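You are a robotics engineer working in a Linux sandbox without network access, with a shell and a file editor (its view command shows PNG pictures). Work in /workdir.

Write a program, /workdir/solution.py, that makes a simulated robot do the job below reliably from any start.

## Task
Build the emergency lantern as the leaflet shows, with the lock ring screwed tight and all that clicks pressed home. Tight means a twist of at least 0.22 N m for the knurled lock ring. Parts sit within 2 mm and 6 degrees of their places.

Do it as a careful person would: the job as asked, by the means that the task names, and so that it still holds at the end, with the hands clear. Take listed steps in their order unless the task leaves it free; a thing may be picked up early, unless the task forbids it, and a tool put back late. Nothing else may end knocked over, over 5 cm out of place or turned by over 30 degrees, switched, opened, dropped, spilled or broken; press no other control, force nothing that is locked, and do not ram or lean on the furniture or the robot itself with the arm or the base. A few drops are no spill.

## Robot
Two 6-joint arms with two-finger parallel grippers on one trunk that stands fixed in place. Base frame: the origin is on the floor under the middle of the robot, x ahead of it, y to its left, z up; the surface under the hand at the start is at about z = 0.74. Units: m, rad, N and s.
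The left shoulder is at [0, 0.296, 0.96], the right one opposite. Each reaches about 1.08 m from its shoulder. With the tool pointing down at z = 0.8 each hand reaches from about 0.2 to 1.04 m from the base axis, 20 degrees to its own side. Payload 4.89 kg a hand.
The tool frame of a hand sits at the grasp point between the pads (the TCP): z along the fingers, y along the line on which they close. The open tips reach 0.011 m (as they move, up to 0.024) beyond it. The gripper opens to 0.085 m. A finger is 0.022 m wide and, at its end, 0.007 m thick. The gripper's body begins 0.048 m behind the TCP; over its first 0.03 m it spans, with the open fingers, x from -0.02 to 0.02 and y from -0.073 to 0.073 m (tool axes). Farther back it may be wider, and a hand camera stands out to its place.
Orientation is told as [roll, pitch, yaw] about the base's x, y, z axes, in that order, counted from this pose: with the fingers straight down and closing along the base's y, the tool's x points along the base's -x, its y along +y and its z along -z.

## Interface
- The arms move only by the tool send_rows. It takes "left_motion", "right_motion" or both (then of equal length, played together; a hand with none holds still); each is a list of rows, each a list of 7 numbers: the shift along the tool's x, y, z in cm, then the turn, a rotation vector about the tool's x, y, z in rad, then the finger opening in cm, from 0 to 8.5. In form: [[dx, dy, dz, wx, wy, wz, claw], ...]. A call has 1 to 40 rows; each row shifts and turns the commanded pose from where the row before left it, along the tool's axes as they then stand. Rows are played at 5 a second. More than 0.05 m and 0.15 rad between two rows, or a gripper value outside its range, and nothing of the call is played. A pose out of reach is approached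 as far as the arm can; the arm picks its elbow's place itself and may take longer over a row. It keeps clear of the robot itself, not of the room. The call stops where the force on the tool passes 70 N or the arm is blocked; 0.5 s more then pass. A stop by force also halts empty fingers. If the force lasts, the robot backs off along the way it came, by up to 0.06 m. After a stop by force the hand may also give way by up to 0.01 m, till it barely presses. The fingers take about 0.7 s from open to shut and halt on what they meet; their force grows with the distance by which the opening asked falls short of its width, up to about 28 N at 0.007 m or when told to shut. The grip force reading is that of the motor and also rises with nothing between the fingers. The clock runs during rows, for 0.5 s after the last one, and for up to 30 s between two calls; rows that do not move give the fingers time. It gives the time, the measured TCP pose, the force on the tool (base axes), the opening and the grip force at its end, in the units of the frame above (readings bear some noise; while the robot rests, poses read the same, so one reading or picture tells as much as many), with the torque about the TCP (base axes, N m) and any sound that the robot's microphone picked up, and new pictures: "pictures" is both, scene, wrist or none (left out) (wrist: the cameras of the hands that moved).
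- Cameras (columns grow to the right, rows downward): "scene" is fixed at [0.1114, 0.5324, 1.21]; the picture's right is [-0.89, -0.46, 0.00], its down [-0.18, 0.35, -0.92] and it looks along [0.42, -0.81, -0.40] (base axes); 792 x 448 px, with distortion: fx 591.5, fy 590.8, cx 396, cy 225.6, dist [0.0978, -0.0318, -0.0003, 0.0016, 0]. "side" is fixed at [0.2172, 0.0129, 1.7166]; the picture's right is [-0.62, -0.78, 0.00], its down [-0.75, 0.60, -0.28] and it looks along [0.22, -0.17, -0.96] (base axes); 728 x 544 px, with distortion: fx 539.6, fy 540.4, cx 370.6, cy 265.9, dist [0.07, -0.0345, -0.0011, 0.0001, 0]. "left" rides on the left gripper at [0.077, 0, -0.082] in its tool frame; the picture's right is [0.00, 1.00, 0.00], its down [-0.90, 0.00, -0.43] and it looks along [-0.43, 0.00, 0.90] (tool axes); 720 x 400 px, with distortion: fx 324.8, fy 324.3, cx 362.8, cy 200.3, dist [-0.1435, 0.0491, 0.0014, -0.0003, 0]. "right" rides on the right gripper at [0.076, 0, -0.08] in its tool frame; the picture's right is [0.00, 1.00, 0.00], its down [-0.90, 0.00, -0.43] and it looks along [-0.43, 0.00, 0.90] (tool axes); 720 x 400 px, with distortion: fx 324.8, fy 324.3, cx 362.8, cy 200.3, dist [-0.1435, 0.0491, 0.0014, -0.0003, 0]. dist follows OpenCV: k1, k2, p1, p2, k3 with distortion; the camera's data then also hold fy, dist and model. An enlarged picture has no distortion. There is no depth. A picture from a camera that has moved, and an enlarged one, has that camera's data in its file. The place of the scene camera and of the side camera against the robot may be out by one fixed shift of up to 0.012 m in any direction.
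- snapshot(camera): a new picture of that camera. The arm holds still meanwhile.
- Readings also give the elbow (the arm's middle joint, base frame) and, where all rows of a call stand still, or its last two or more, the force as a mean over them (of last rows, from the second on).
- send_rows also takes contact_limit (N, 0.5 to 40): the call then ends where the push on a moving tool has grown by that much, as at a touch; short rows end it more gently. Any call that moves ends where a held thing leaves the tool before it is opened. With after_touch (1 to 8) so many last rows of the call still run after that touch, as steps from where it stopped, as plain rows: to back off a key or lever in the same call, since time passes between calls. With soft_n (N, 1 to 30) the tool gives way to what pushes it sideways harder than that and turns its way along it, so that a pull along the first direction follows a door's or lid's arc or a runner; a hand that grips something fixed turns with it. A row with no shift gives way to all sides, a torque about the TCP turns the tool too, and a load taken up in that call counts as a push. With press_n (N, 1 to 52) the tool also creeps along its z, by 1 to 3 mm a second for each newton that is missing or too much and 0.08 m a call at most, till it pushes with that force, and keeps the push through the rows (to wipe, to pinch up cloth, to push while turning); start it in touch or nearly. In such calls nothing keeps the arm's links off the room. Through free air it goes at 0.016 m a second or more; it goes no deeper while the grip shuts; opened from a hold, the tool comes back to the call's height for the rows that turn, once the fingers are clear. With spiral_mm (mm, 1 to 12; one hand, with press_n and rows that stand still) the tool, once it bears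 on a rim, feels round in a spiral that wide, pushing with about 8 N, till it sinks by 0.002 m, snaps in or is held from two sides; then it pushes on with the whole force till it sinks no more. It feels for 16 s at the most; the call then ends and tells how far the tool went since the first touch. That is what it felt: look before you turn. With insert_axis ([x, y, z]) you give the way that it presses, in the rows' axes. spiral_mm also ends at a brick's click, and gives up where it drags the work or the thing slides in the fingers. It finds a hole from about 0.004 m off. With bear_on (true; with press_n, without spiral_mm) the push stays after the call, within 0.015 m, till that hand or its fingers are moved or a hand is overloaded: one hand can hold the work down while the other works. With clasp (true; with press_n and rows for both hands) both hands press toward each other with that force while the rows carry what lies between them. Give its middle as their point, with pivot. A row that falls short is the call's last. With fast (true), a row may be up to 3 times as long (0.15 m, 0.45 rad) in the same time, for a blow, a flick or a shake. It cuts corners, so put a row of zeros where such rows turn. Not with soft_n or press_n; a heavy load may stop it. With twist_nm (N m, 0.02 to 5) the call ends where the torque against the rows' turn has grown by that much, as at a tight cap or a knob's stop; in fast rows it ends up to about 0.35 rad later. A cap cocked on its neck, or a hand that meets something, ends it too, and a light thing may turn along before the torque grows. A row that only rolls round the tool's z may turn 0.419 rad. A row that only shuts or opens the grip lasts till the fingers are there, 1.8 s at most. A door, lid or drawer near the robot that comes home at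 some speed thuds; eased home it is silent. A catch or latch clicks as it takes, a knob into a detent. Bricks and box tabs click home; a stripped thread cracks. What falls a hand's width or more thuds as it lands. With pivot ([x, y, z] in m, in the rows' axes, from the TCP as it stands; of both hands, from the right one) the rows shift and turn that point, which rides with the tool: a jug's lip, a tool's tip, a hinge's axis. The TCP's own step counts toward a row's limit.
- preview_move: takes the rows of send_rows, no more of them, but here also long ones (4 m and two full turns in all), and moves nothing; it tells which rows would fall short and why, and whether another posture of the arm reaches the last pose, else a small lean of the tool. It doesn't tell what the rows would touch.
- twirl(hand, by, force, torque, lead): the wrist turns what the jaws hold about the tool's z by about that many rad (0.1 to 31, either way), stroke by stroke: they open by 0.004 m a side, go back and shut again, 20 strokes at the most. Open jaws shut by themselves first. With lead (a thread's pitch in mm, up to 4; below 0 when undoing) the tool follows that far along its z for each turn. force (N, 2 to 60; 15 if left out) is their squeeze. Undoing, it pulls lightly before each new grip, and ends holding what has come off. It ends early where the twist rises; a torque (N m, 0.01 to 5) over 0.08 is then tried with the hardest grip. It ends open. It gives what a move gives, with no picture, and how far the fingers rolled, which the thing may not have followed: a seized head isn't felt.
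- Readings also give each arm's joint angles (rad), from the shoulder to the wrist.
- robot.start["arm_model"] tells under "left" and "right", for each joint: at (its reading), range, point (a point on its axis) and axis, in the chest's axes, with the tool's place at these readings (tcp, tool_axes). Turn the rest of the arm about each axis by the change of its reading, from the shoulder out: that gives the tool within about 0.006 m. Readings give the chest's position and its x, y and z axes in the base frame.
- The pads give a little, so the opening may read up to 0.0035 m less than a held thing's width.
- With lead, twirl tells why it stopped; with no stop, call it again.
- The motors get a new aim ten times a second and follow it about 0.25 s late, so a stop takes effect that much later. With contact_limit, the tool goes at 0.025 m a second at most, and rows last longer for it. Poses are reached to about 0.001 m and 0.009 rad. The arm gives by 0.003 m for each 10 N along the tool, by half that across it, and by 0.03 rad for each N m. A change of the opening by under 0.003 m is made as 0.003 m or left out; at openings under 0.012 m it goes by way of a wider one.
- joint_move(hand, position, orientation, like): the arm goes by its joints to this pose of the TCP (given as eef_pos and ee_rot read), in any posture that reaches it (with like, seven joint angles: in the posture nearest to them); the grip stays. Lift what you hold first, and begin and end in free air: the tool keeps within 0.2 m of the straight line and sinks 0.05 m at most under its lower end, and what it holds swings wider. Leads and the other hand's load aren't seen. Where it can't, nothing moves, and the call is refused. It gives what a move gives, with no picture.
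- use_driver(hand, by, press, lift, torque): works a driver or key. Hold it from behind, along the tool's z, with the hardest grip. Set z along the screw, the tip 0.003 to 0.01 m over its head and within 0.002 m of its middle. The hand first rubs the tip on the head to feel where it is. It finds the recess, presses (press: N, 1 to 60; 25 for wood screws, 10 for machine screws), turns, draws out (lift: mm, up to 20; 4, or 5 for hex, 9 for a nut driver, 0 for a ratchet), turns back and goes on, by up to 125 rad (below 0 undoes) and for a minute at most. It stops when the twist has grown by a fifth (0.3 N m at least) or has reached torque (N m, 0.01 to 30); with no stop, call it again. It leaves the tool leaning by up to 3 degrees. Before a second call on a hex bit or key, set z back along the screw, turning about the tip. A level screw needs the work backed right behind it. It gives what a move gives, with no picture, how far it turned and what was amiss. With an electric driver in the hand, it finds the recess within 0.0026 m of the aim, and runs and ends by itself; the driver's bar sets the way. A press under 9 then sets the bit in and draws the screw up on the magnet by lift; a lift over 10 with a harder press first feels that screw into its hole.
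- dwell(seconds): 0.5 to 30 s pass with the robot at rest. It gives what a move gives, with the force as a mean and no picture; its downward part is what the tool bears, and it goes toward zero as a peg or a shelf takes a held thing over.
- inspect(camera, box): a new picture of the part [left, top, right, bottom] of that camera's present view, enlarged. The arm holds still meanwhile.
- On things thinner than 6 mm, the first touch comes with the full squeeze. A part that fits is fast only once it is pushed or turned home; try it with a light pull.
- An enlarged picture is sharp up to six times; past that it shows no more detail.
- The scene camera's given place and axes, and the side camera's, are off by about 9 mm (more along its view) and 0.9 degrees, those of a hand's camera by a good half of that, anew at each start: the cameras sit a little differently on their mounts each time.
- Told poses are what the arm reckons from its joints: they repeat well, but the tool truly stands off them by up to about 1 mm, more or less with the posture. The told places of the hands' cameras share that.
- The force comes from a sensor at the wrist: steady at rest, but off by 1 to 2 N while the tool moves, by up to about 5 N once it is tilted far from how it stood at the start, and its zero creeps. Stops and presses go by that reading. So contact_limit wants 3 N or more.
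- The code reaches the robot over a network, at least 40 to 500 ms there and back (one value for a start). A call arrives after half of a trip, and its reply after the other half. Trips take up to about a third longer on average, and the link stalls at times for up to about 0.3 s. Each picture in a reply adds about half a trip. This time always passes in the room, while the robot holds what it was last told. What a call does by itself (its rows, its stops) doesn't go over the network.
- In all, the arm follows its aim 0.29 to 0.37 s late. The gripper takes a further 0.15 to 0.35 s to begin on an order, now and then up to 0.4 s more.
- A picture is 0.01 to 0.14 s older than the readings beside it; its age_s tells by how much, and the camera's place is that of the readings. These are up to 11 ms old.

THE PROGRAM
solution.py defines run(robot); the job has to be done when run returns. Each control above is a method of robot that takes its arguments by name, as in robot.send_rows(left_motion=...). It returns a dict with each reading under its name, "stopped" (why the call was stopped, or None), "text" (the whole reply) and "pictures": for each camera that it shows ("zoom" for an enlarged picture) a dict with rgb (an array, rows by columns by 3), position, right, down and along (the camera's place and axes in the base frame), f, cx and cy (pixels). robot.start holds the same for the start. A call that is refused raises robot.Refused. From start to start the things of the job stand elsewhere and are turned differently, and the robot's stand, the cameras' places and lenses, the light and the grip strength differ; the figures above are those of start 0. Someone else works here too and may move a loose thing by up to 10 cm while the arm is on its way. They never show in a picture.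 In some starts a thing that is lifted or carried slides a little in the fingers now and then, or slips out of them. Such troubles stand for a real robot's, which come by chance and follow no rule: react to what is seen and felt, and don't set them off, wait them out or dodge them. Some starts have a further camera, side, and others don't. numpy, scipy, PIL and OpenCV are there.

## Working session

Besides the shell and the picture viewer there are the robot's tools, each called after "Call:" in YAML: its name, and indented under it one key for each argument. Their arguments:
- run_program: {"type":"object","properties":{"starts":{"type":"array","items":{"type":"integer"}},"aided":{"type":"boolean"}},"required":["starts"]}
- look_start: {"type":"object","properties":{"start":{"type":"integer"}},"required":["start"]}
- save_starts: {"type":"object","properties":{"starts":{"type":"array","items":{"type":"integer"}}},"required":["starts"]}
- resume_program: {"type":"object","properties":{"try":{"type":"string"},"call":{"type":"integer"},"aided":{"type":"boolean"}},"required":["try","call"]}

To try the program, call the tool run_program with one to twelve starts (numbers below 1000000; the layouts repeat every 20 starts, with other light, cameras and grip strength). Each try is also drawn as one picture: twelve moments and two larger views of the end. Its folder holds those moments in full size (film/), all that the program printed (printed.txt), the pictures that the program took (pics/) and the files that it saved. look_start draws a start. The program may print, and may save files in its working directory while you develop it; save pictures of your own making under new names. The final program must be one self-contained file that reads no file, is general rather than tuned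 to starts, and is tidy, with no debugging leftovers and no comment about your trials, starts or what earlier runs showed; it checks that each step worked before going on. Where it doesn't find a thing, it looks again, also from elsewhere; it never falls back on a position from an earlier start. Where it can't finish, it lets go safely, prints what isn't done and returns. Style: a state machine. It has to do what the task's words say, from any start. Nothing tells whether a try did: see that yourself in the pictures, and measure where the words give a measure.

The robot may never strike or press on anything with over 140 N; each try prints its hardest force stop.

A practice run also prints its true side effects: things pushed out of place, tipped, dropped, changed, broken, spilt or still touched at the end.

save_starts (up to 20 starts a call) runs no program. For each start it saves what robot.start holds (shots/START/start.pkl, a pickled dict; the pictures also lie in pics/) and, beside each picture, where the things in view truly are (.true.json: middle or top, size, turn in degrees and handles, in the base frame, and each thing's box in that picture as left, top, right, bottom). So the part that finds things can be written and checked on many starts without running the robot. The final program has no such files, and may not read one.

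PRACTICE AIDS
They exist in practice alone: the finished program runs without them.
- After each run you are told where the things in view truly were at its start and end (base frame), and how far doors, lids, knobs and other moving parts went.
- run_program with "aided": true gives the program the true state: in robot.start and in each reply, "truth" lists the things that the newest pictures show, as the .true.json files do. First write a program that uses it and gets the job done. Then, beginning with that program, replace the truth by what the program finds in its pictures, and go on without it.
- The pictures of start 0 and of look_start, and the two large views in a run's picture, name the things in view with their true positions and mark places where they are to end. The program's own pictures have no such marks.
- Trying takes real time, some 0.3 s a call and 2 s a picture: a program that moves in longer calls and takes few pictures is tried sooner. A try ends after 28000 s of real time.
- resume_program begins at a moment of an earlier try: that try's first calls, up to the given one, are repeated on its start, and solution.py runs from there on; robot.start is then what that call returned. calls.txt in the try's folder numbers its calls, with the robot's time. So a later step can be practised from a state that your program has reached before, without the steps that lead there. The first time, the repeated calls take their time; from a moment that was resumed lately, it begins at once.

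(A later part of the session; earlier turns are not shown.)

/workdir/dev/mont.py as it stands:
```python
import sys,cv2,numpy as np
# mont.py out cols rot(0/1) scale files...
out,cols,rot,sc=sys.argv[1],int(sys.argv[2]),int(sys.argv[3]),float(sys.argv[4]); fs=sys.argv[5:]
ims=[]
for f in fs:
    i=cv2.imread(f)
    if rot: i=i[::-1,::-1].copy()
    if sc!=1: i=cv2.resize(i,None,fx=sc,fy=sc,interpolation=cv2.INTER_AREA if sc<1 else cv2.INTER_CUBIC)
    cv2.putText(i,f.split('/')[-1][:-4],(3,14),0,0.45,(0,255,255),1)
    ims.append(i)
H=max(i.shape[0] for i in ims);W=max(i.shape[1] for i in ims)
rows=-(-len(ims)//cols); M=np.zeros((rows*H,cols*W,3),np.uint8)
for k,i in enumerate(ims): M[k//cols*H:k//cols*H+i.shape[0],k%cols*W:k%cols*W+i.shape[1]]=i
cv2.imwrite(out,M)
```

View /tmp/a.png

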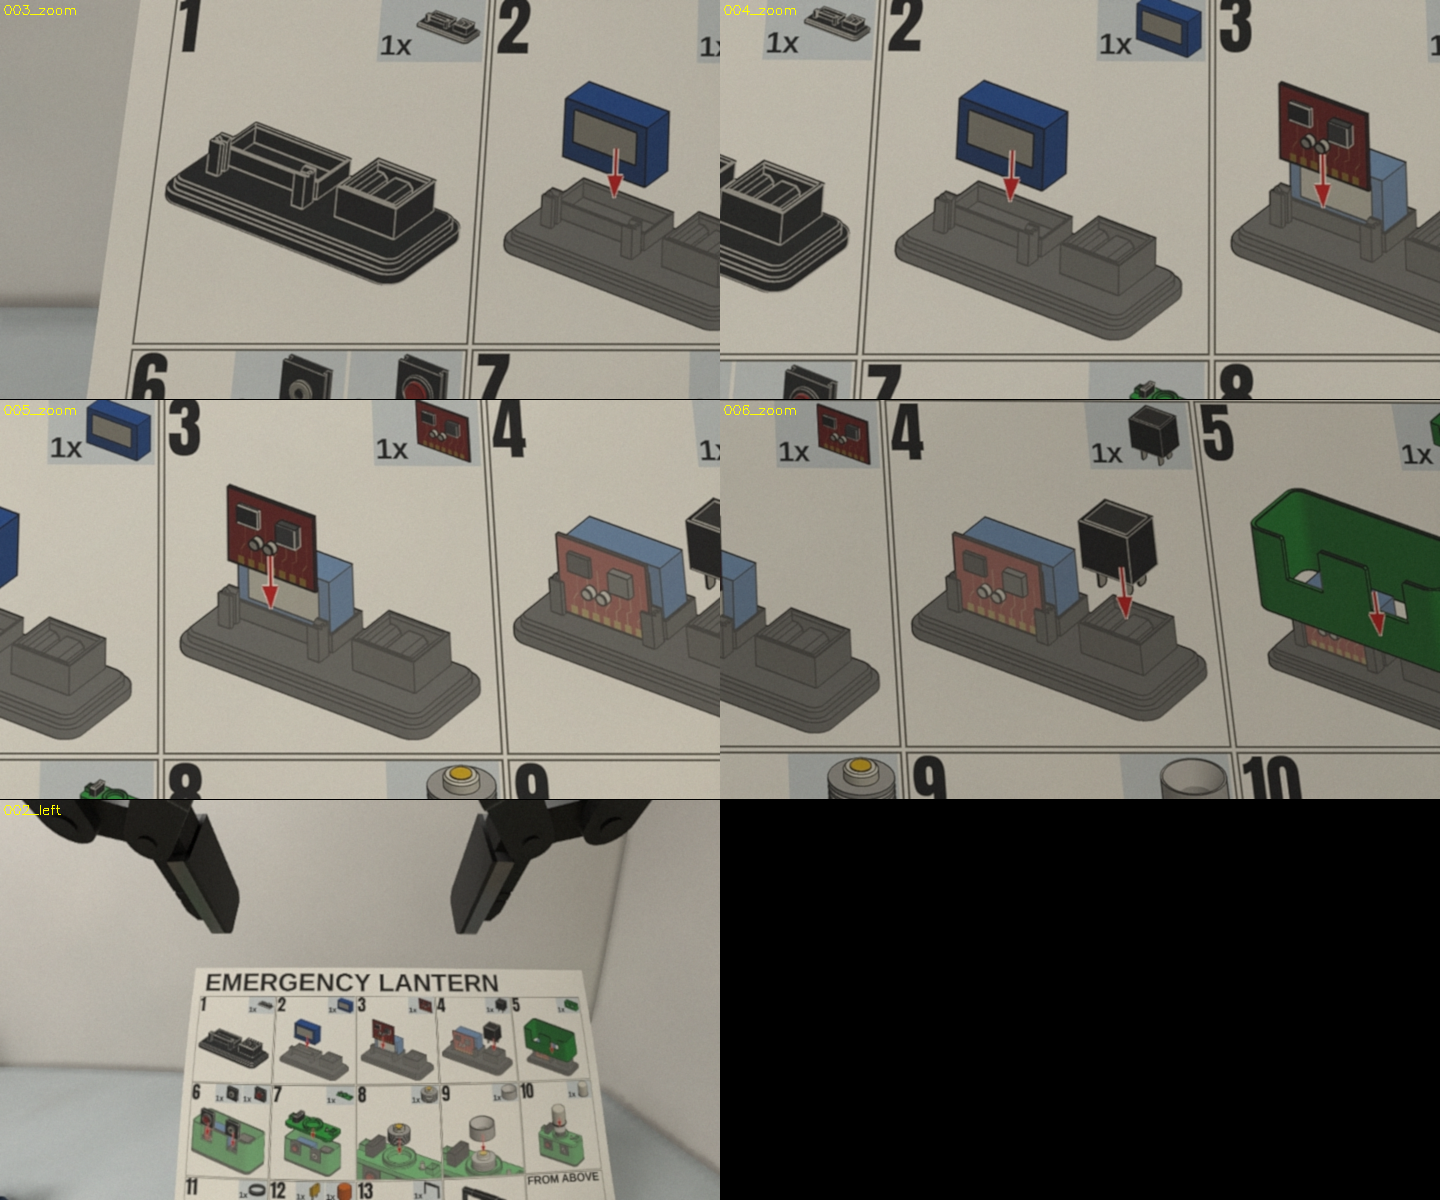

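View /tmp/b.png

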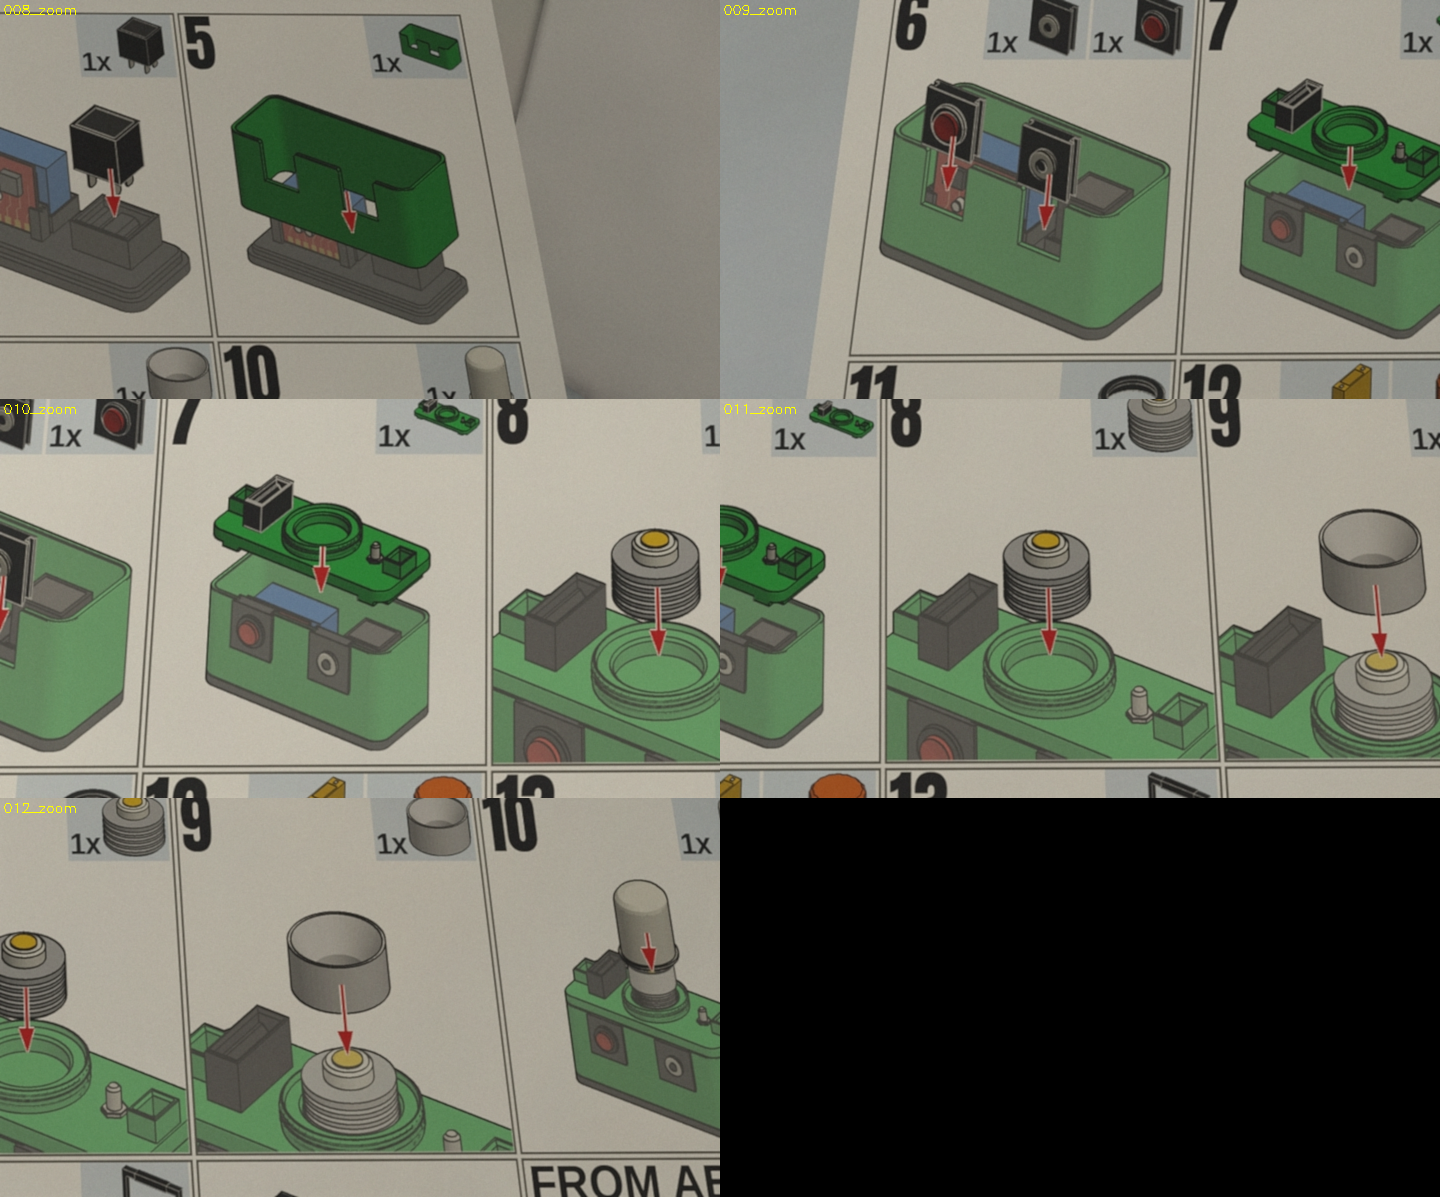

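View /tmp/c.png

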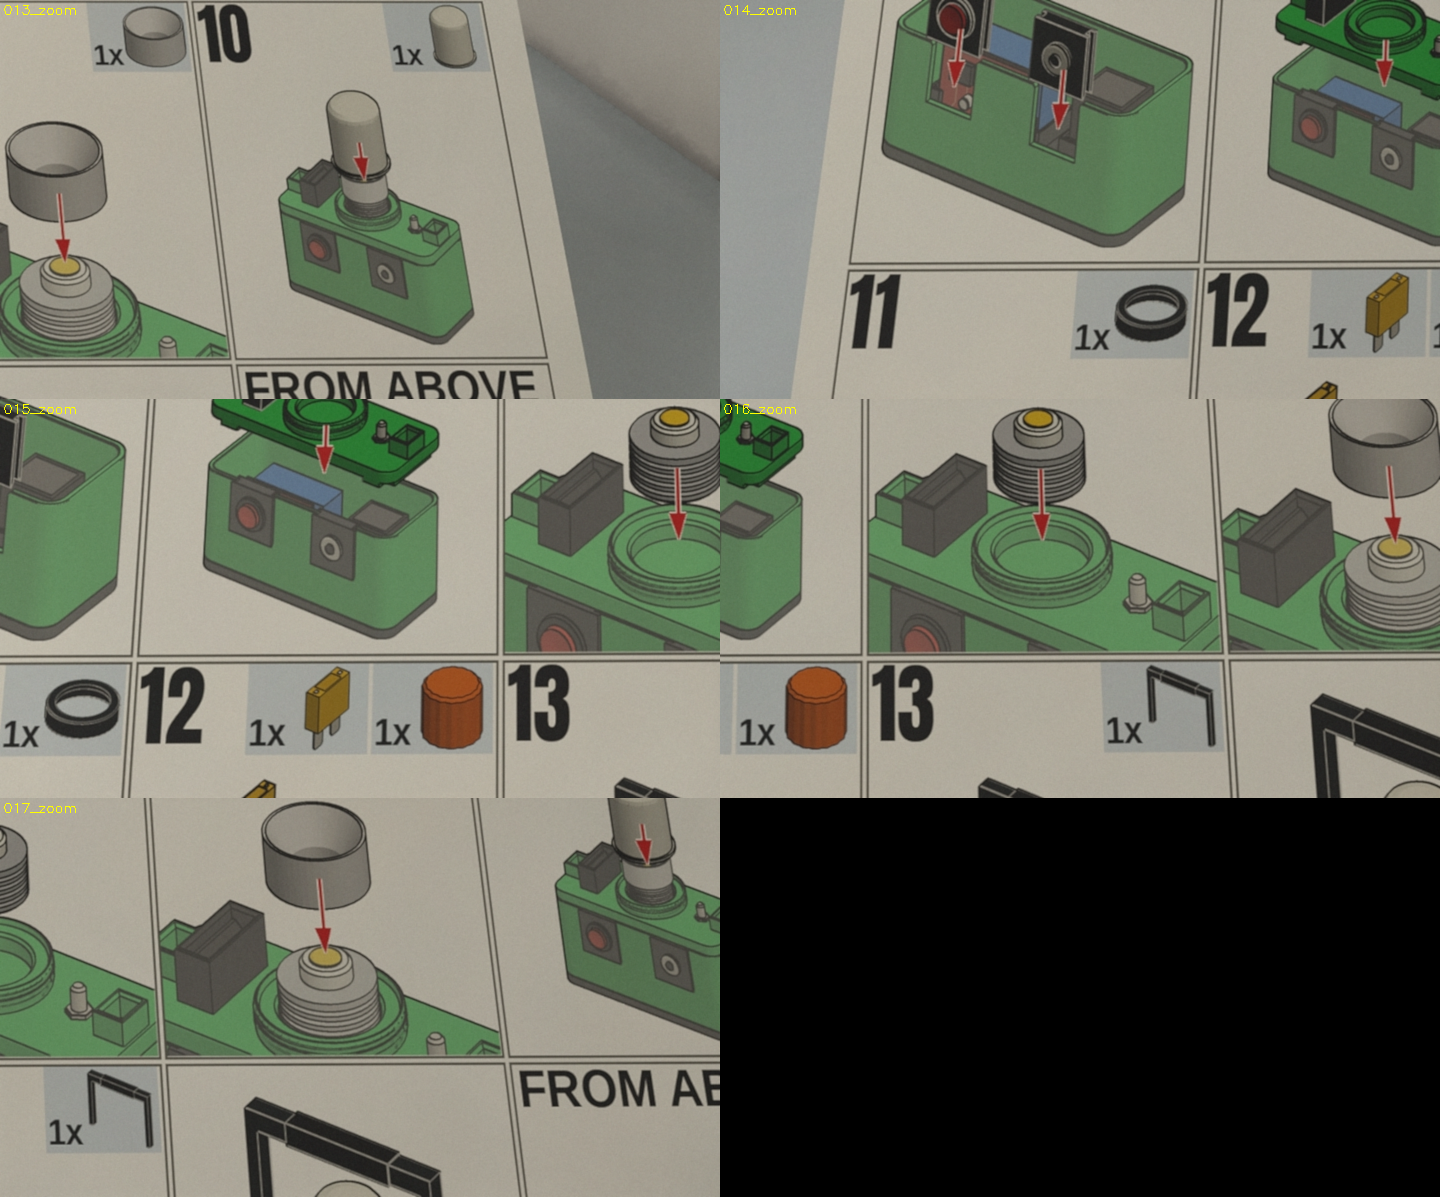

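```bash
cd /workdir
cat > dev/base.py <<'E'
import numpy as np, cv2, pickle, time, os, sys
from scipy.spatial.transform import Rotation as Rot
R0=np.diag([-1.,1.,-1.])
def rv(w): return Rot.from_rotvec(w).as_matrix()
def rlog(R): return Rot.from_matrix(R).as_rotvec()
def rot_of(rpy): return Rot.from_euler('xyz',rpy).as_matrix()@R0
def Rz(a): return rv([0,0,a])
def split(R):
    z=-R[:,2]; ax=np.cross([0,0,1.],z); n=np.linalg.norm(ax)
    t=ax/n*np.arctan2(n,z[2]) if n>1e-9 else np.zeros(3)
    M=rv(-t)@R@R0
    return t,np.arctan2(M[1,0],M[0,0])
class X:
    def __init__(s,robot):
        s.r=robot; s.last=robot.start; s.log=[]
        s.claw={h:8.5 if s.last[h+'_width']>0.083 else 0 for h in('left','right')}
    def pose(s,h): return np.array(s.last[h+'_eef_pos']),rot_of(s.last[h+'_ee_rot'])
    def rows(s,h,p,R,claw=None,step=0.045,ang=0.14):
        p0,Ra=s.pose(h)
        claw=s.claw[h] if claw is None else claw
        ta,ya=split(Ra); tb,yb=split(R)
        mid=-0.6 if h=='left' else 0.0
        ya=(ya-mid+np.pi)%(2*np.pi)-np.pi+mid; yb=(yb-mid+np.pi)%(2*np.pi)-np.pi+mid
        n=max(1,int(np.ceil(max(np.linalg.norm(p-p0)/step,np.hypot(np.linalg.norm(tb-ta),yb-ya)/ang*1.05))))
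        rows=[];Rc=Ra
        for i in range(1,n+1):
            Rn=rv(ta+(tb-ta)*i/n)@Rz(ya+(yb-ya)*i/n)@R0
            rows.append([*(Rc.T@(p-p0)/n*100),*rlog(Rc.T@Rn),claw]); Rc=Rn
        return [[float(v) for v in r] for r in rows]
    def go(s,h,p,rpy=(0,0,0),claw=None,R=None,step=0.045,quiet=False,**k):
        R=rot_of(rpy) if R is None else R
        rows=s.rows(h,np.array(p,float),R,claw,step)
        if claw is not None: s.claw[h]=claw
        while rows:
            s.last=s.r.send_rows(**{h+'_motion':rows[:40]},**k); rows=rows[40:]
        L=s.last
        if not quiet or L['stopped']: print('go',h,np.round(p,4),'->',L[h+'_eef_pos'],L[h+'_ee_rot'],'F',L[h+'_wrist_force'],'w',L[h+'_width'],'t',L['clock'],L['stopped'])
        return L
    def keep(s,h,pic,tag):
        s.log.append(dict(h=h,pic=pic,tag=tag,pose=s.pose(h),q=s.last[h+'_joint angles'],w=s.last[h+'_width']))
    def cam(s,h):
        p,R=s.pose(h); c=dict(s.r.start['pictures'][h]); p0,Ra=np.array(s.r.start[h+'_eef_pos']),rot_of(s.r.start[h+'_ee_rot'])
        D=R@Ra.T
        c['position']=p+D@(c['position']-p0)
        for k in('right','down','along'): c[k]=D@c[k]
        return c
    def zoom(s,h,P,size,tag):
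        c=s.cam(h); P=np.array(P,float)
        u,v=project(c,P)[0]; w=max(120,size*c['f']/((P-c['position'])@c['along'])); hh=w*400/720
        box=[max(0,int(u-w/2)),max(0,int(v-hh/2)),min(720,int(u+w/2)),min(400,int(v+hh/2))]
        r=s.r.inspect(camera=h,box=box); s.keep(h,r['pictures']['zoom'],tag); return r
    def view(s,h,P,yaw,off=0.5,dist=0.2,tilt=0,**k):
        R=Rz(yaw)@rv([0,-tilt,0])@R0
        d=R@np.array([-np.sin(off),0,np.cos(off)])
        return s.go(h,np.array(P)-d*dist-R@np.array([0.077,0,-0.082]),R=R,quiet=True,**k)
    def save(s,n='log.pkl'): pickle.dump(s.log,open(n,'wb'))
def project(c,P):
    P=np.atleast_2d(P)-c['position']
    z=P@c['along']; x=P@c['right']/z; y=P@c['down']/z
    if 'dist' in c:
        k1,k2,p1,p2,k3=c['dist']; r2=x*x+y*y; g=1+k1*r2+k2*r2*r2+k3*r2**3
        x,y=x*g+2*p1*x*y+p2*(r2+2*x*x),y*g+p1*(r2+2*y*y)+2*p2*x*y
    return np.stack([c['cx']+c['f']*x,c['cy']+c.get('fy',c['f'])*y],1)
E
cat > dev/e1.py <<'E'
def run(robot):
    x=X(robot)
    T={t['name']:t for t in robot.start['truth']}
    P=lambda n:[t['centre'] for k,t in T.items() if n in k][0]
    x.go('left',[0.60,-0.12,1.03],(0,-0.3,0))
    x.go('left',[0.62,-0.15,0.95],(0,-0.45,0))
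    for y in(-0.05,-0.16,-0.27,-0.33): x.zoom('left',[0.735,y,0.785],0.15,'leaf')
    x.go('left',[0.5,0.0,0.95])
    for yaw in(0,1.57,-1.57,-3.1):
        for n,sz,d in(('chassis',0.17,0.22),('card',0.1,0.2),('relay',0.11,0.19),('rocker',0.09,0.19),('shell',0.19,0.25)):
            if yaw<-3 and n=='chassis': continue
            r=x.view('left',P(n),yaw,0.6,d,pictures='wrist'); x.keep('left',r['pictures']['left'],'full')
            x.zoom('left',P(n),sz,n)
            if n=='card': x.zoom('left',P('jack'),0.08,'jack')
            if n=='shell': x.zoom('left',P('battery'),0.11,'battery')
        x.go('left',[0.5,0.0,0.95],(0,0,yaw),quiet=True)
    x.go('left',[0.45,0.2,1.0])
    for yaw in(0,1.57,3.0,-1.57):
        for n,sz,d in(('chassis',0.17,0.22),('diode',0.08,0.22),('deck',0.17,0.27)):
            if yaw==-1.57 or n!='deck' or yaw!=1.57: pass
            if yaw==-1.57 and n=='deck': d=0.26
            if yaw==1.57 and n=='deck': continue
            r=x.view('right',P(n),yaw,0.55,d,pictures='wrist'); x.keep('right',r['pictures']['right'],'full')
            x.zoom('right',P(n),sz,n)
            if n=='diode':
                x.zoom('right',P('reflector'),0.08,'reflector'); x.zoom('right',P('dome'),0.13,'dome')
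            if n=='deck' and yaw in(0,-1.57):
                x.zoom('right',P('ring'),0.12,'ring'); x.zoom('right',P('fuse'),0.08,'fuse'); x.zoom('right',P('handle'),0.2,'handle')
        x.go('right',[0.5,-0.3,0.97],(0,0,yaw),quiet=True)
    x.save()
E
cat dev/base.py dev/e1.py > solution.py
```

```text
(no output)
```

Call:
run_program:
  starts: [0]
  aided: true

```text
start 0: the program ran to its end; ended at 125 s after 98 calls; force stops 0; side effects: none; picture: runs/004_start0/film.png
truly, at the start (base frame, m): lantern chassis middle [0.57, -0.201, 0.755], turned -88.0 degrees; blue battery block middle [0.595, 0.147, 0.763], turned -125.0 degrees; red driver card middle [0.513, -0.017, 0.767], turned -93.0 degrees; rocker switch panel middle [0.421, 0.076, 0.762], turned 109.0 degrees; charging jack panel middle [0.552, -0.002, 0.762], turned 76.0 degrees; finned diode block middle [0.387, -0.311, 0.759], turned 83.0 degrees; lamp reflector middle [0.459, -0.339, 0.755], turned 170.0 degrees; white diffuser dome middle [0.416, -0.402, 0.773], turned 16.0 degrees; lantern relay middle [0.42, -0.076, 0.758], turned 83.0 degrees; slotted lantern shell middle [0.628, 0.07, 0.775], turned 178.0 degrees; lantern deck middle [0.56, -0.407, 0.762], turned -90.0 degrees; knurled lock ring middle [0.505, -0.533, 0.751], turned 135.0 degrees; orange dimmer knob middle [0.398, -0.54, 0.747], turned 25.0 degrees; yellow lantern fuse middle [0.584, -0.515, 0.75], turned -76.0 degrees; lantern handle middle [0.625, -0.407, 0.794], turned -90.0 degrees; lantern lamp parts board middle [0.505, -0.407, 0.75], turned -90.0 degrees
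truly, at the end (base frame, m): lantern chassis middle [0.57, -0.201, 0.755], turned -88.0 degrees; blue battery block middle [0.595, 0.147, 0.763], turned -125.0 degrees; red driver card middle [0.513, -0.017, 0.767], turned -93.0 degrees; rocker switch panel middle [0.421, 0.076, 0.762], turned 109.0 degrees; charging jack panel middle [0.552, -0.002, 0.762], turned 76.0 degrees; finned diode block middle [0.387, -0.311, 0.759], turned 83.0 degrees; lamp reflector middle [0.459, -0.339, 0.755], turned 170.0 degrees; white diffuser dome middle [0.416, -0.402, 0.773], turned 16.0 degrees; lantern relay middle [0.42, -0.076, 0.758], turned 83.0 degrees; slotted lantern shell middle [0.628, 0.07, 0.775], turned 178.0 degrees; lantern deck middle [0.56, -0.407, 0.762], turned -90.0 degrees; knurled lock ring middle [0.505, -0.533, 0.751], turned 135.0 degrees; orange dimmer knob middle [0.398, -0.54, 0.747], turned 25.0 degrees; yellow lantern fuse middle [0.584, -0.515, 0.75], turned -76.0 degrees; lantern handle middle [0.625, -0.407, 0.794], turned -90.0 degrees; lantern lamp parts board middle [0.505, -0.407, 0.75], turned -90.0 degrees
go left [ 0.6  -0.12  1.03] -> [0.5994, -0.121, 1.03] [0.003, -0.297, 0.002] F [-0.2, 0.6, -0.5] w 0.0851 t 1.6 None
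go left [ 0.62 -0.15  0.95] -> [0.6204, -0.1497, 0.9509] [-0.005, -0.455, -0.002] F [-0.3, 0.7, -0.5] w 0.0851 t 3.0 None
go left [0.5  0.   0.95] -> [0.5001, -0.0002, 0.95] [0.002, 0.0, 0.0] F [0.2, -0.3, 0.3] w 0.0851 t 6.8 None
go left [0.45 0.2  1.  ] -> [0.45, 0.1995, 0.9999] [-0.002, -0.004, 0.001] F [-0.2, -0.3, 0.1] w 0.0851 t 75.9 None
```

```bash
cd /workdir; cat > dev/tagm.py <<'E'
import sys,cv2,numpy as np,pickle
# tagm.py log out cols tags(comma) [rot]
L=pickle.load(open(sys.argv[1],'rb')); out=sys.argv[2]; cols=int(sys.argv[3]); tags=sys.argv[4].split(',')
ims=[]
for k,e in enumerate(L):
    if e['tag'] in tags or str(k) in tags:
        i=e['pic']['rgb'][::-1,::-1,::-1].copy()
        if len(sys.argv)>5: i=(255*(i/255.)**float(sys.argv[5])).astype(np.uint8)
        cv2.putText(i,f"{k} {e['tag']}",(3,14),0,0.45,(0,255,255),1); ims.append(i)
H=max(i.shape[0] for i in ims);W=max(i.shape[1] for i in ims)
rows=-(-len(ims)//cols); M=np.zeros((rows*H,cols*W,3),np.uint8)
for k,i in enumerate(ims): M[k//cols*H:k//cols*H+i.shape[0],k%cols*W:k%cols*W+i.shape[1]]=i
cv2.imwrite(out,M)
E
L=runs/004_start0/log.pkl; python3 dev/tagm.py $L /tmp/a.png 2 leaf; python3 dev/tagm.py $L /tmp/b.png 2 chassis 0.55
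```

```text
(no output)
```

View /tmp/a.png

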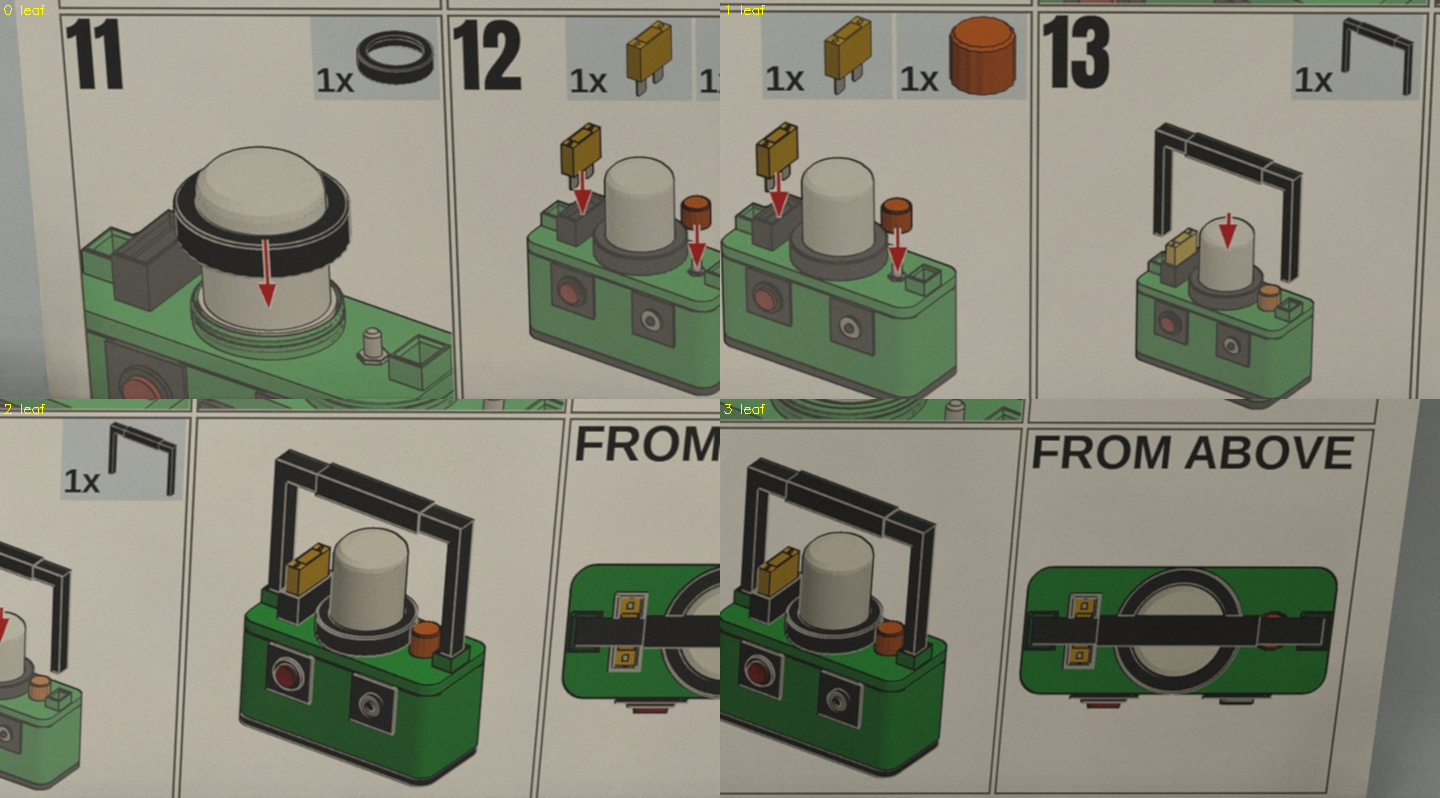

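View /tmp/b.png

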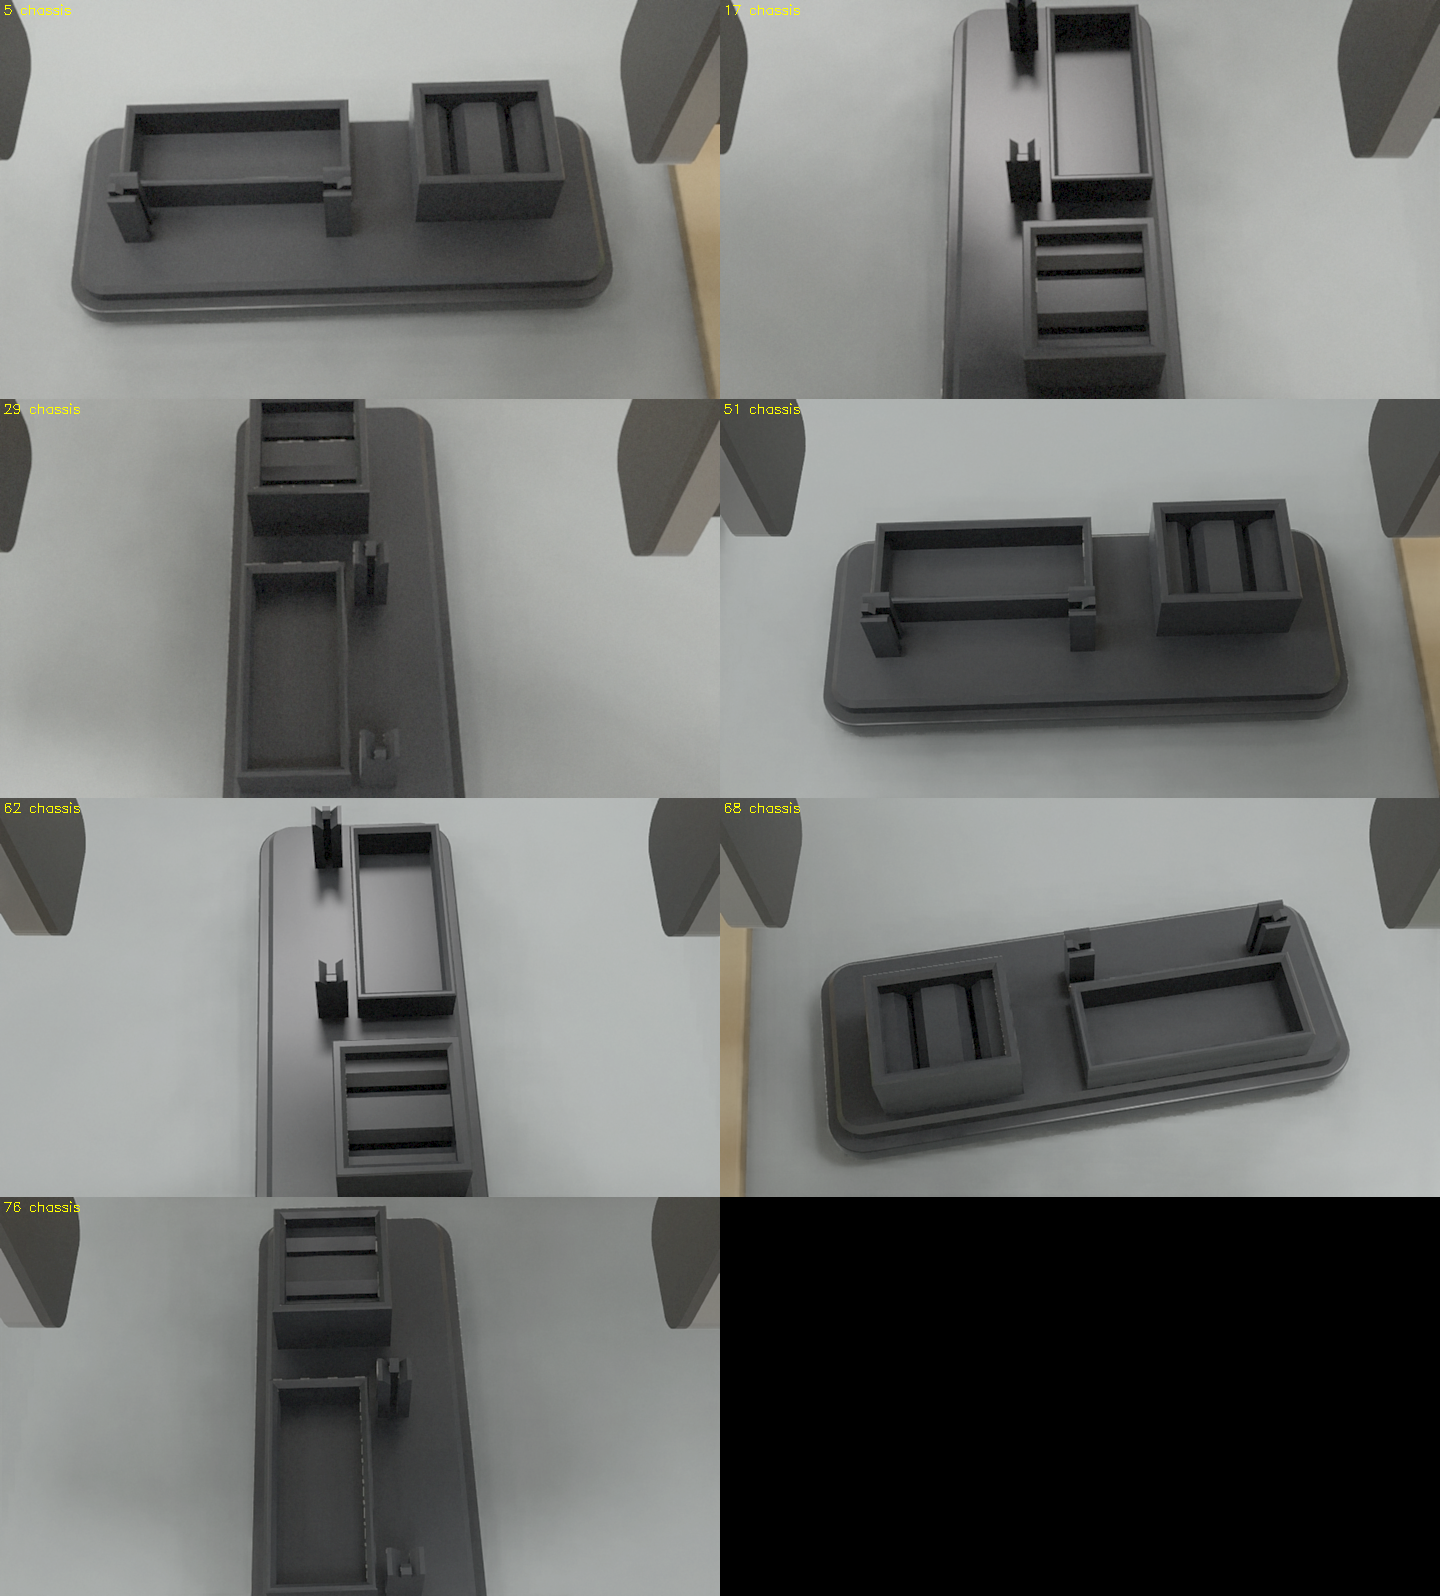

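```bash
cd /workdir; L=runs/004_start0/log.pkl; python3 dev/tagm.py $L /tmp/a.png 2 card,relay 0.7; python3 dev/tagm.py $L /tmp/b.png 2 rocker,jack 0.6;  python3 dev/tagm.py $L /tmp/c.png 2 shell,battery 0.8
```

```text
(no output)
```

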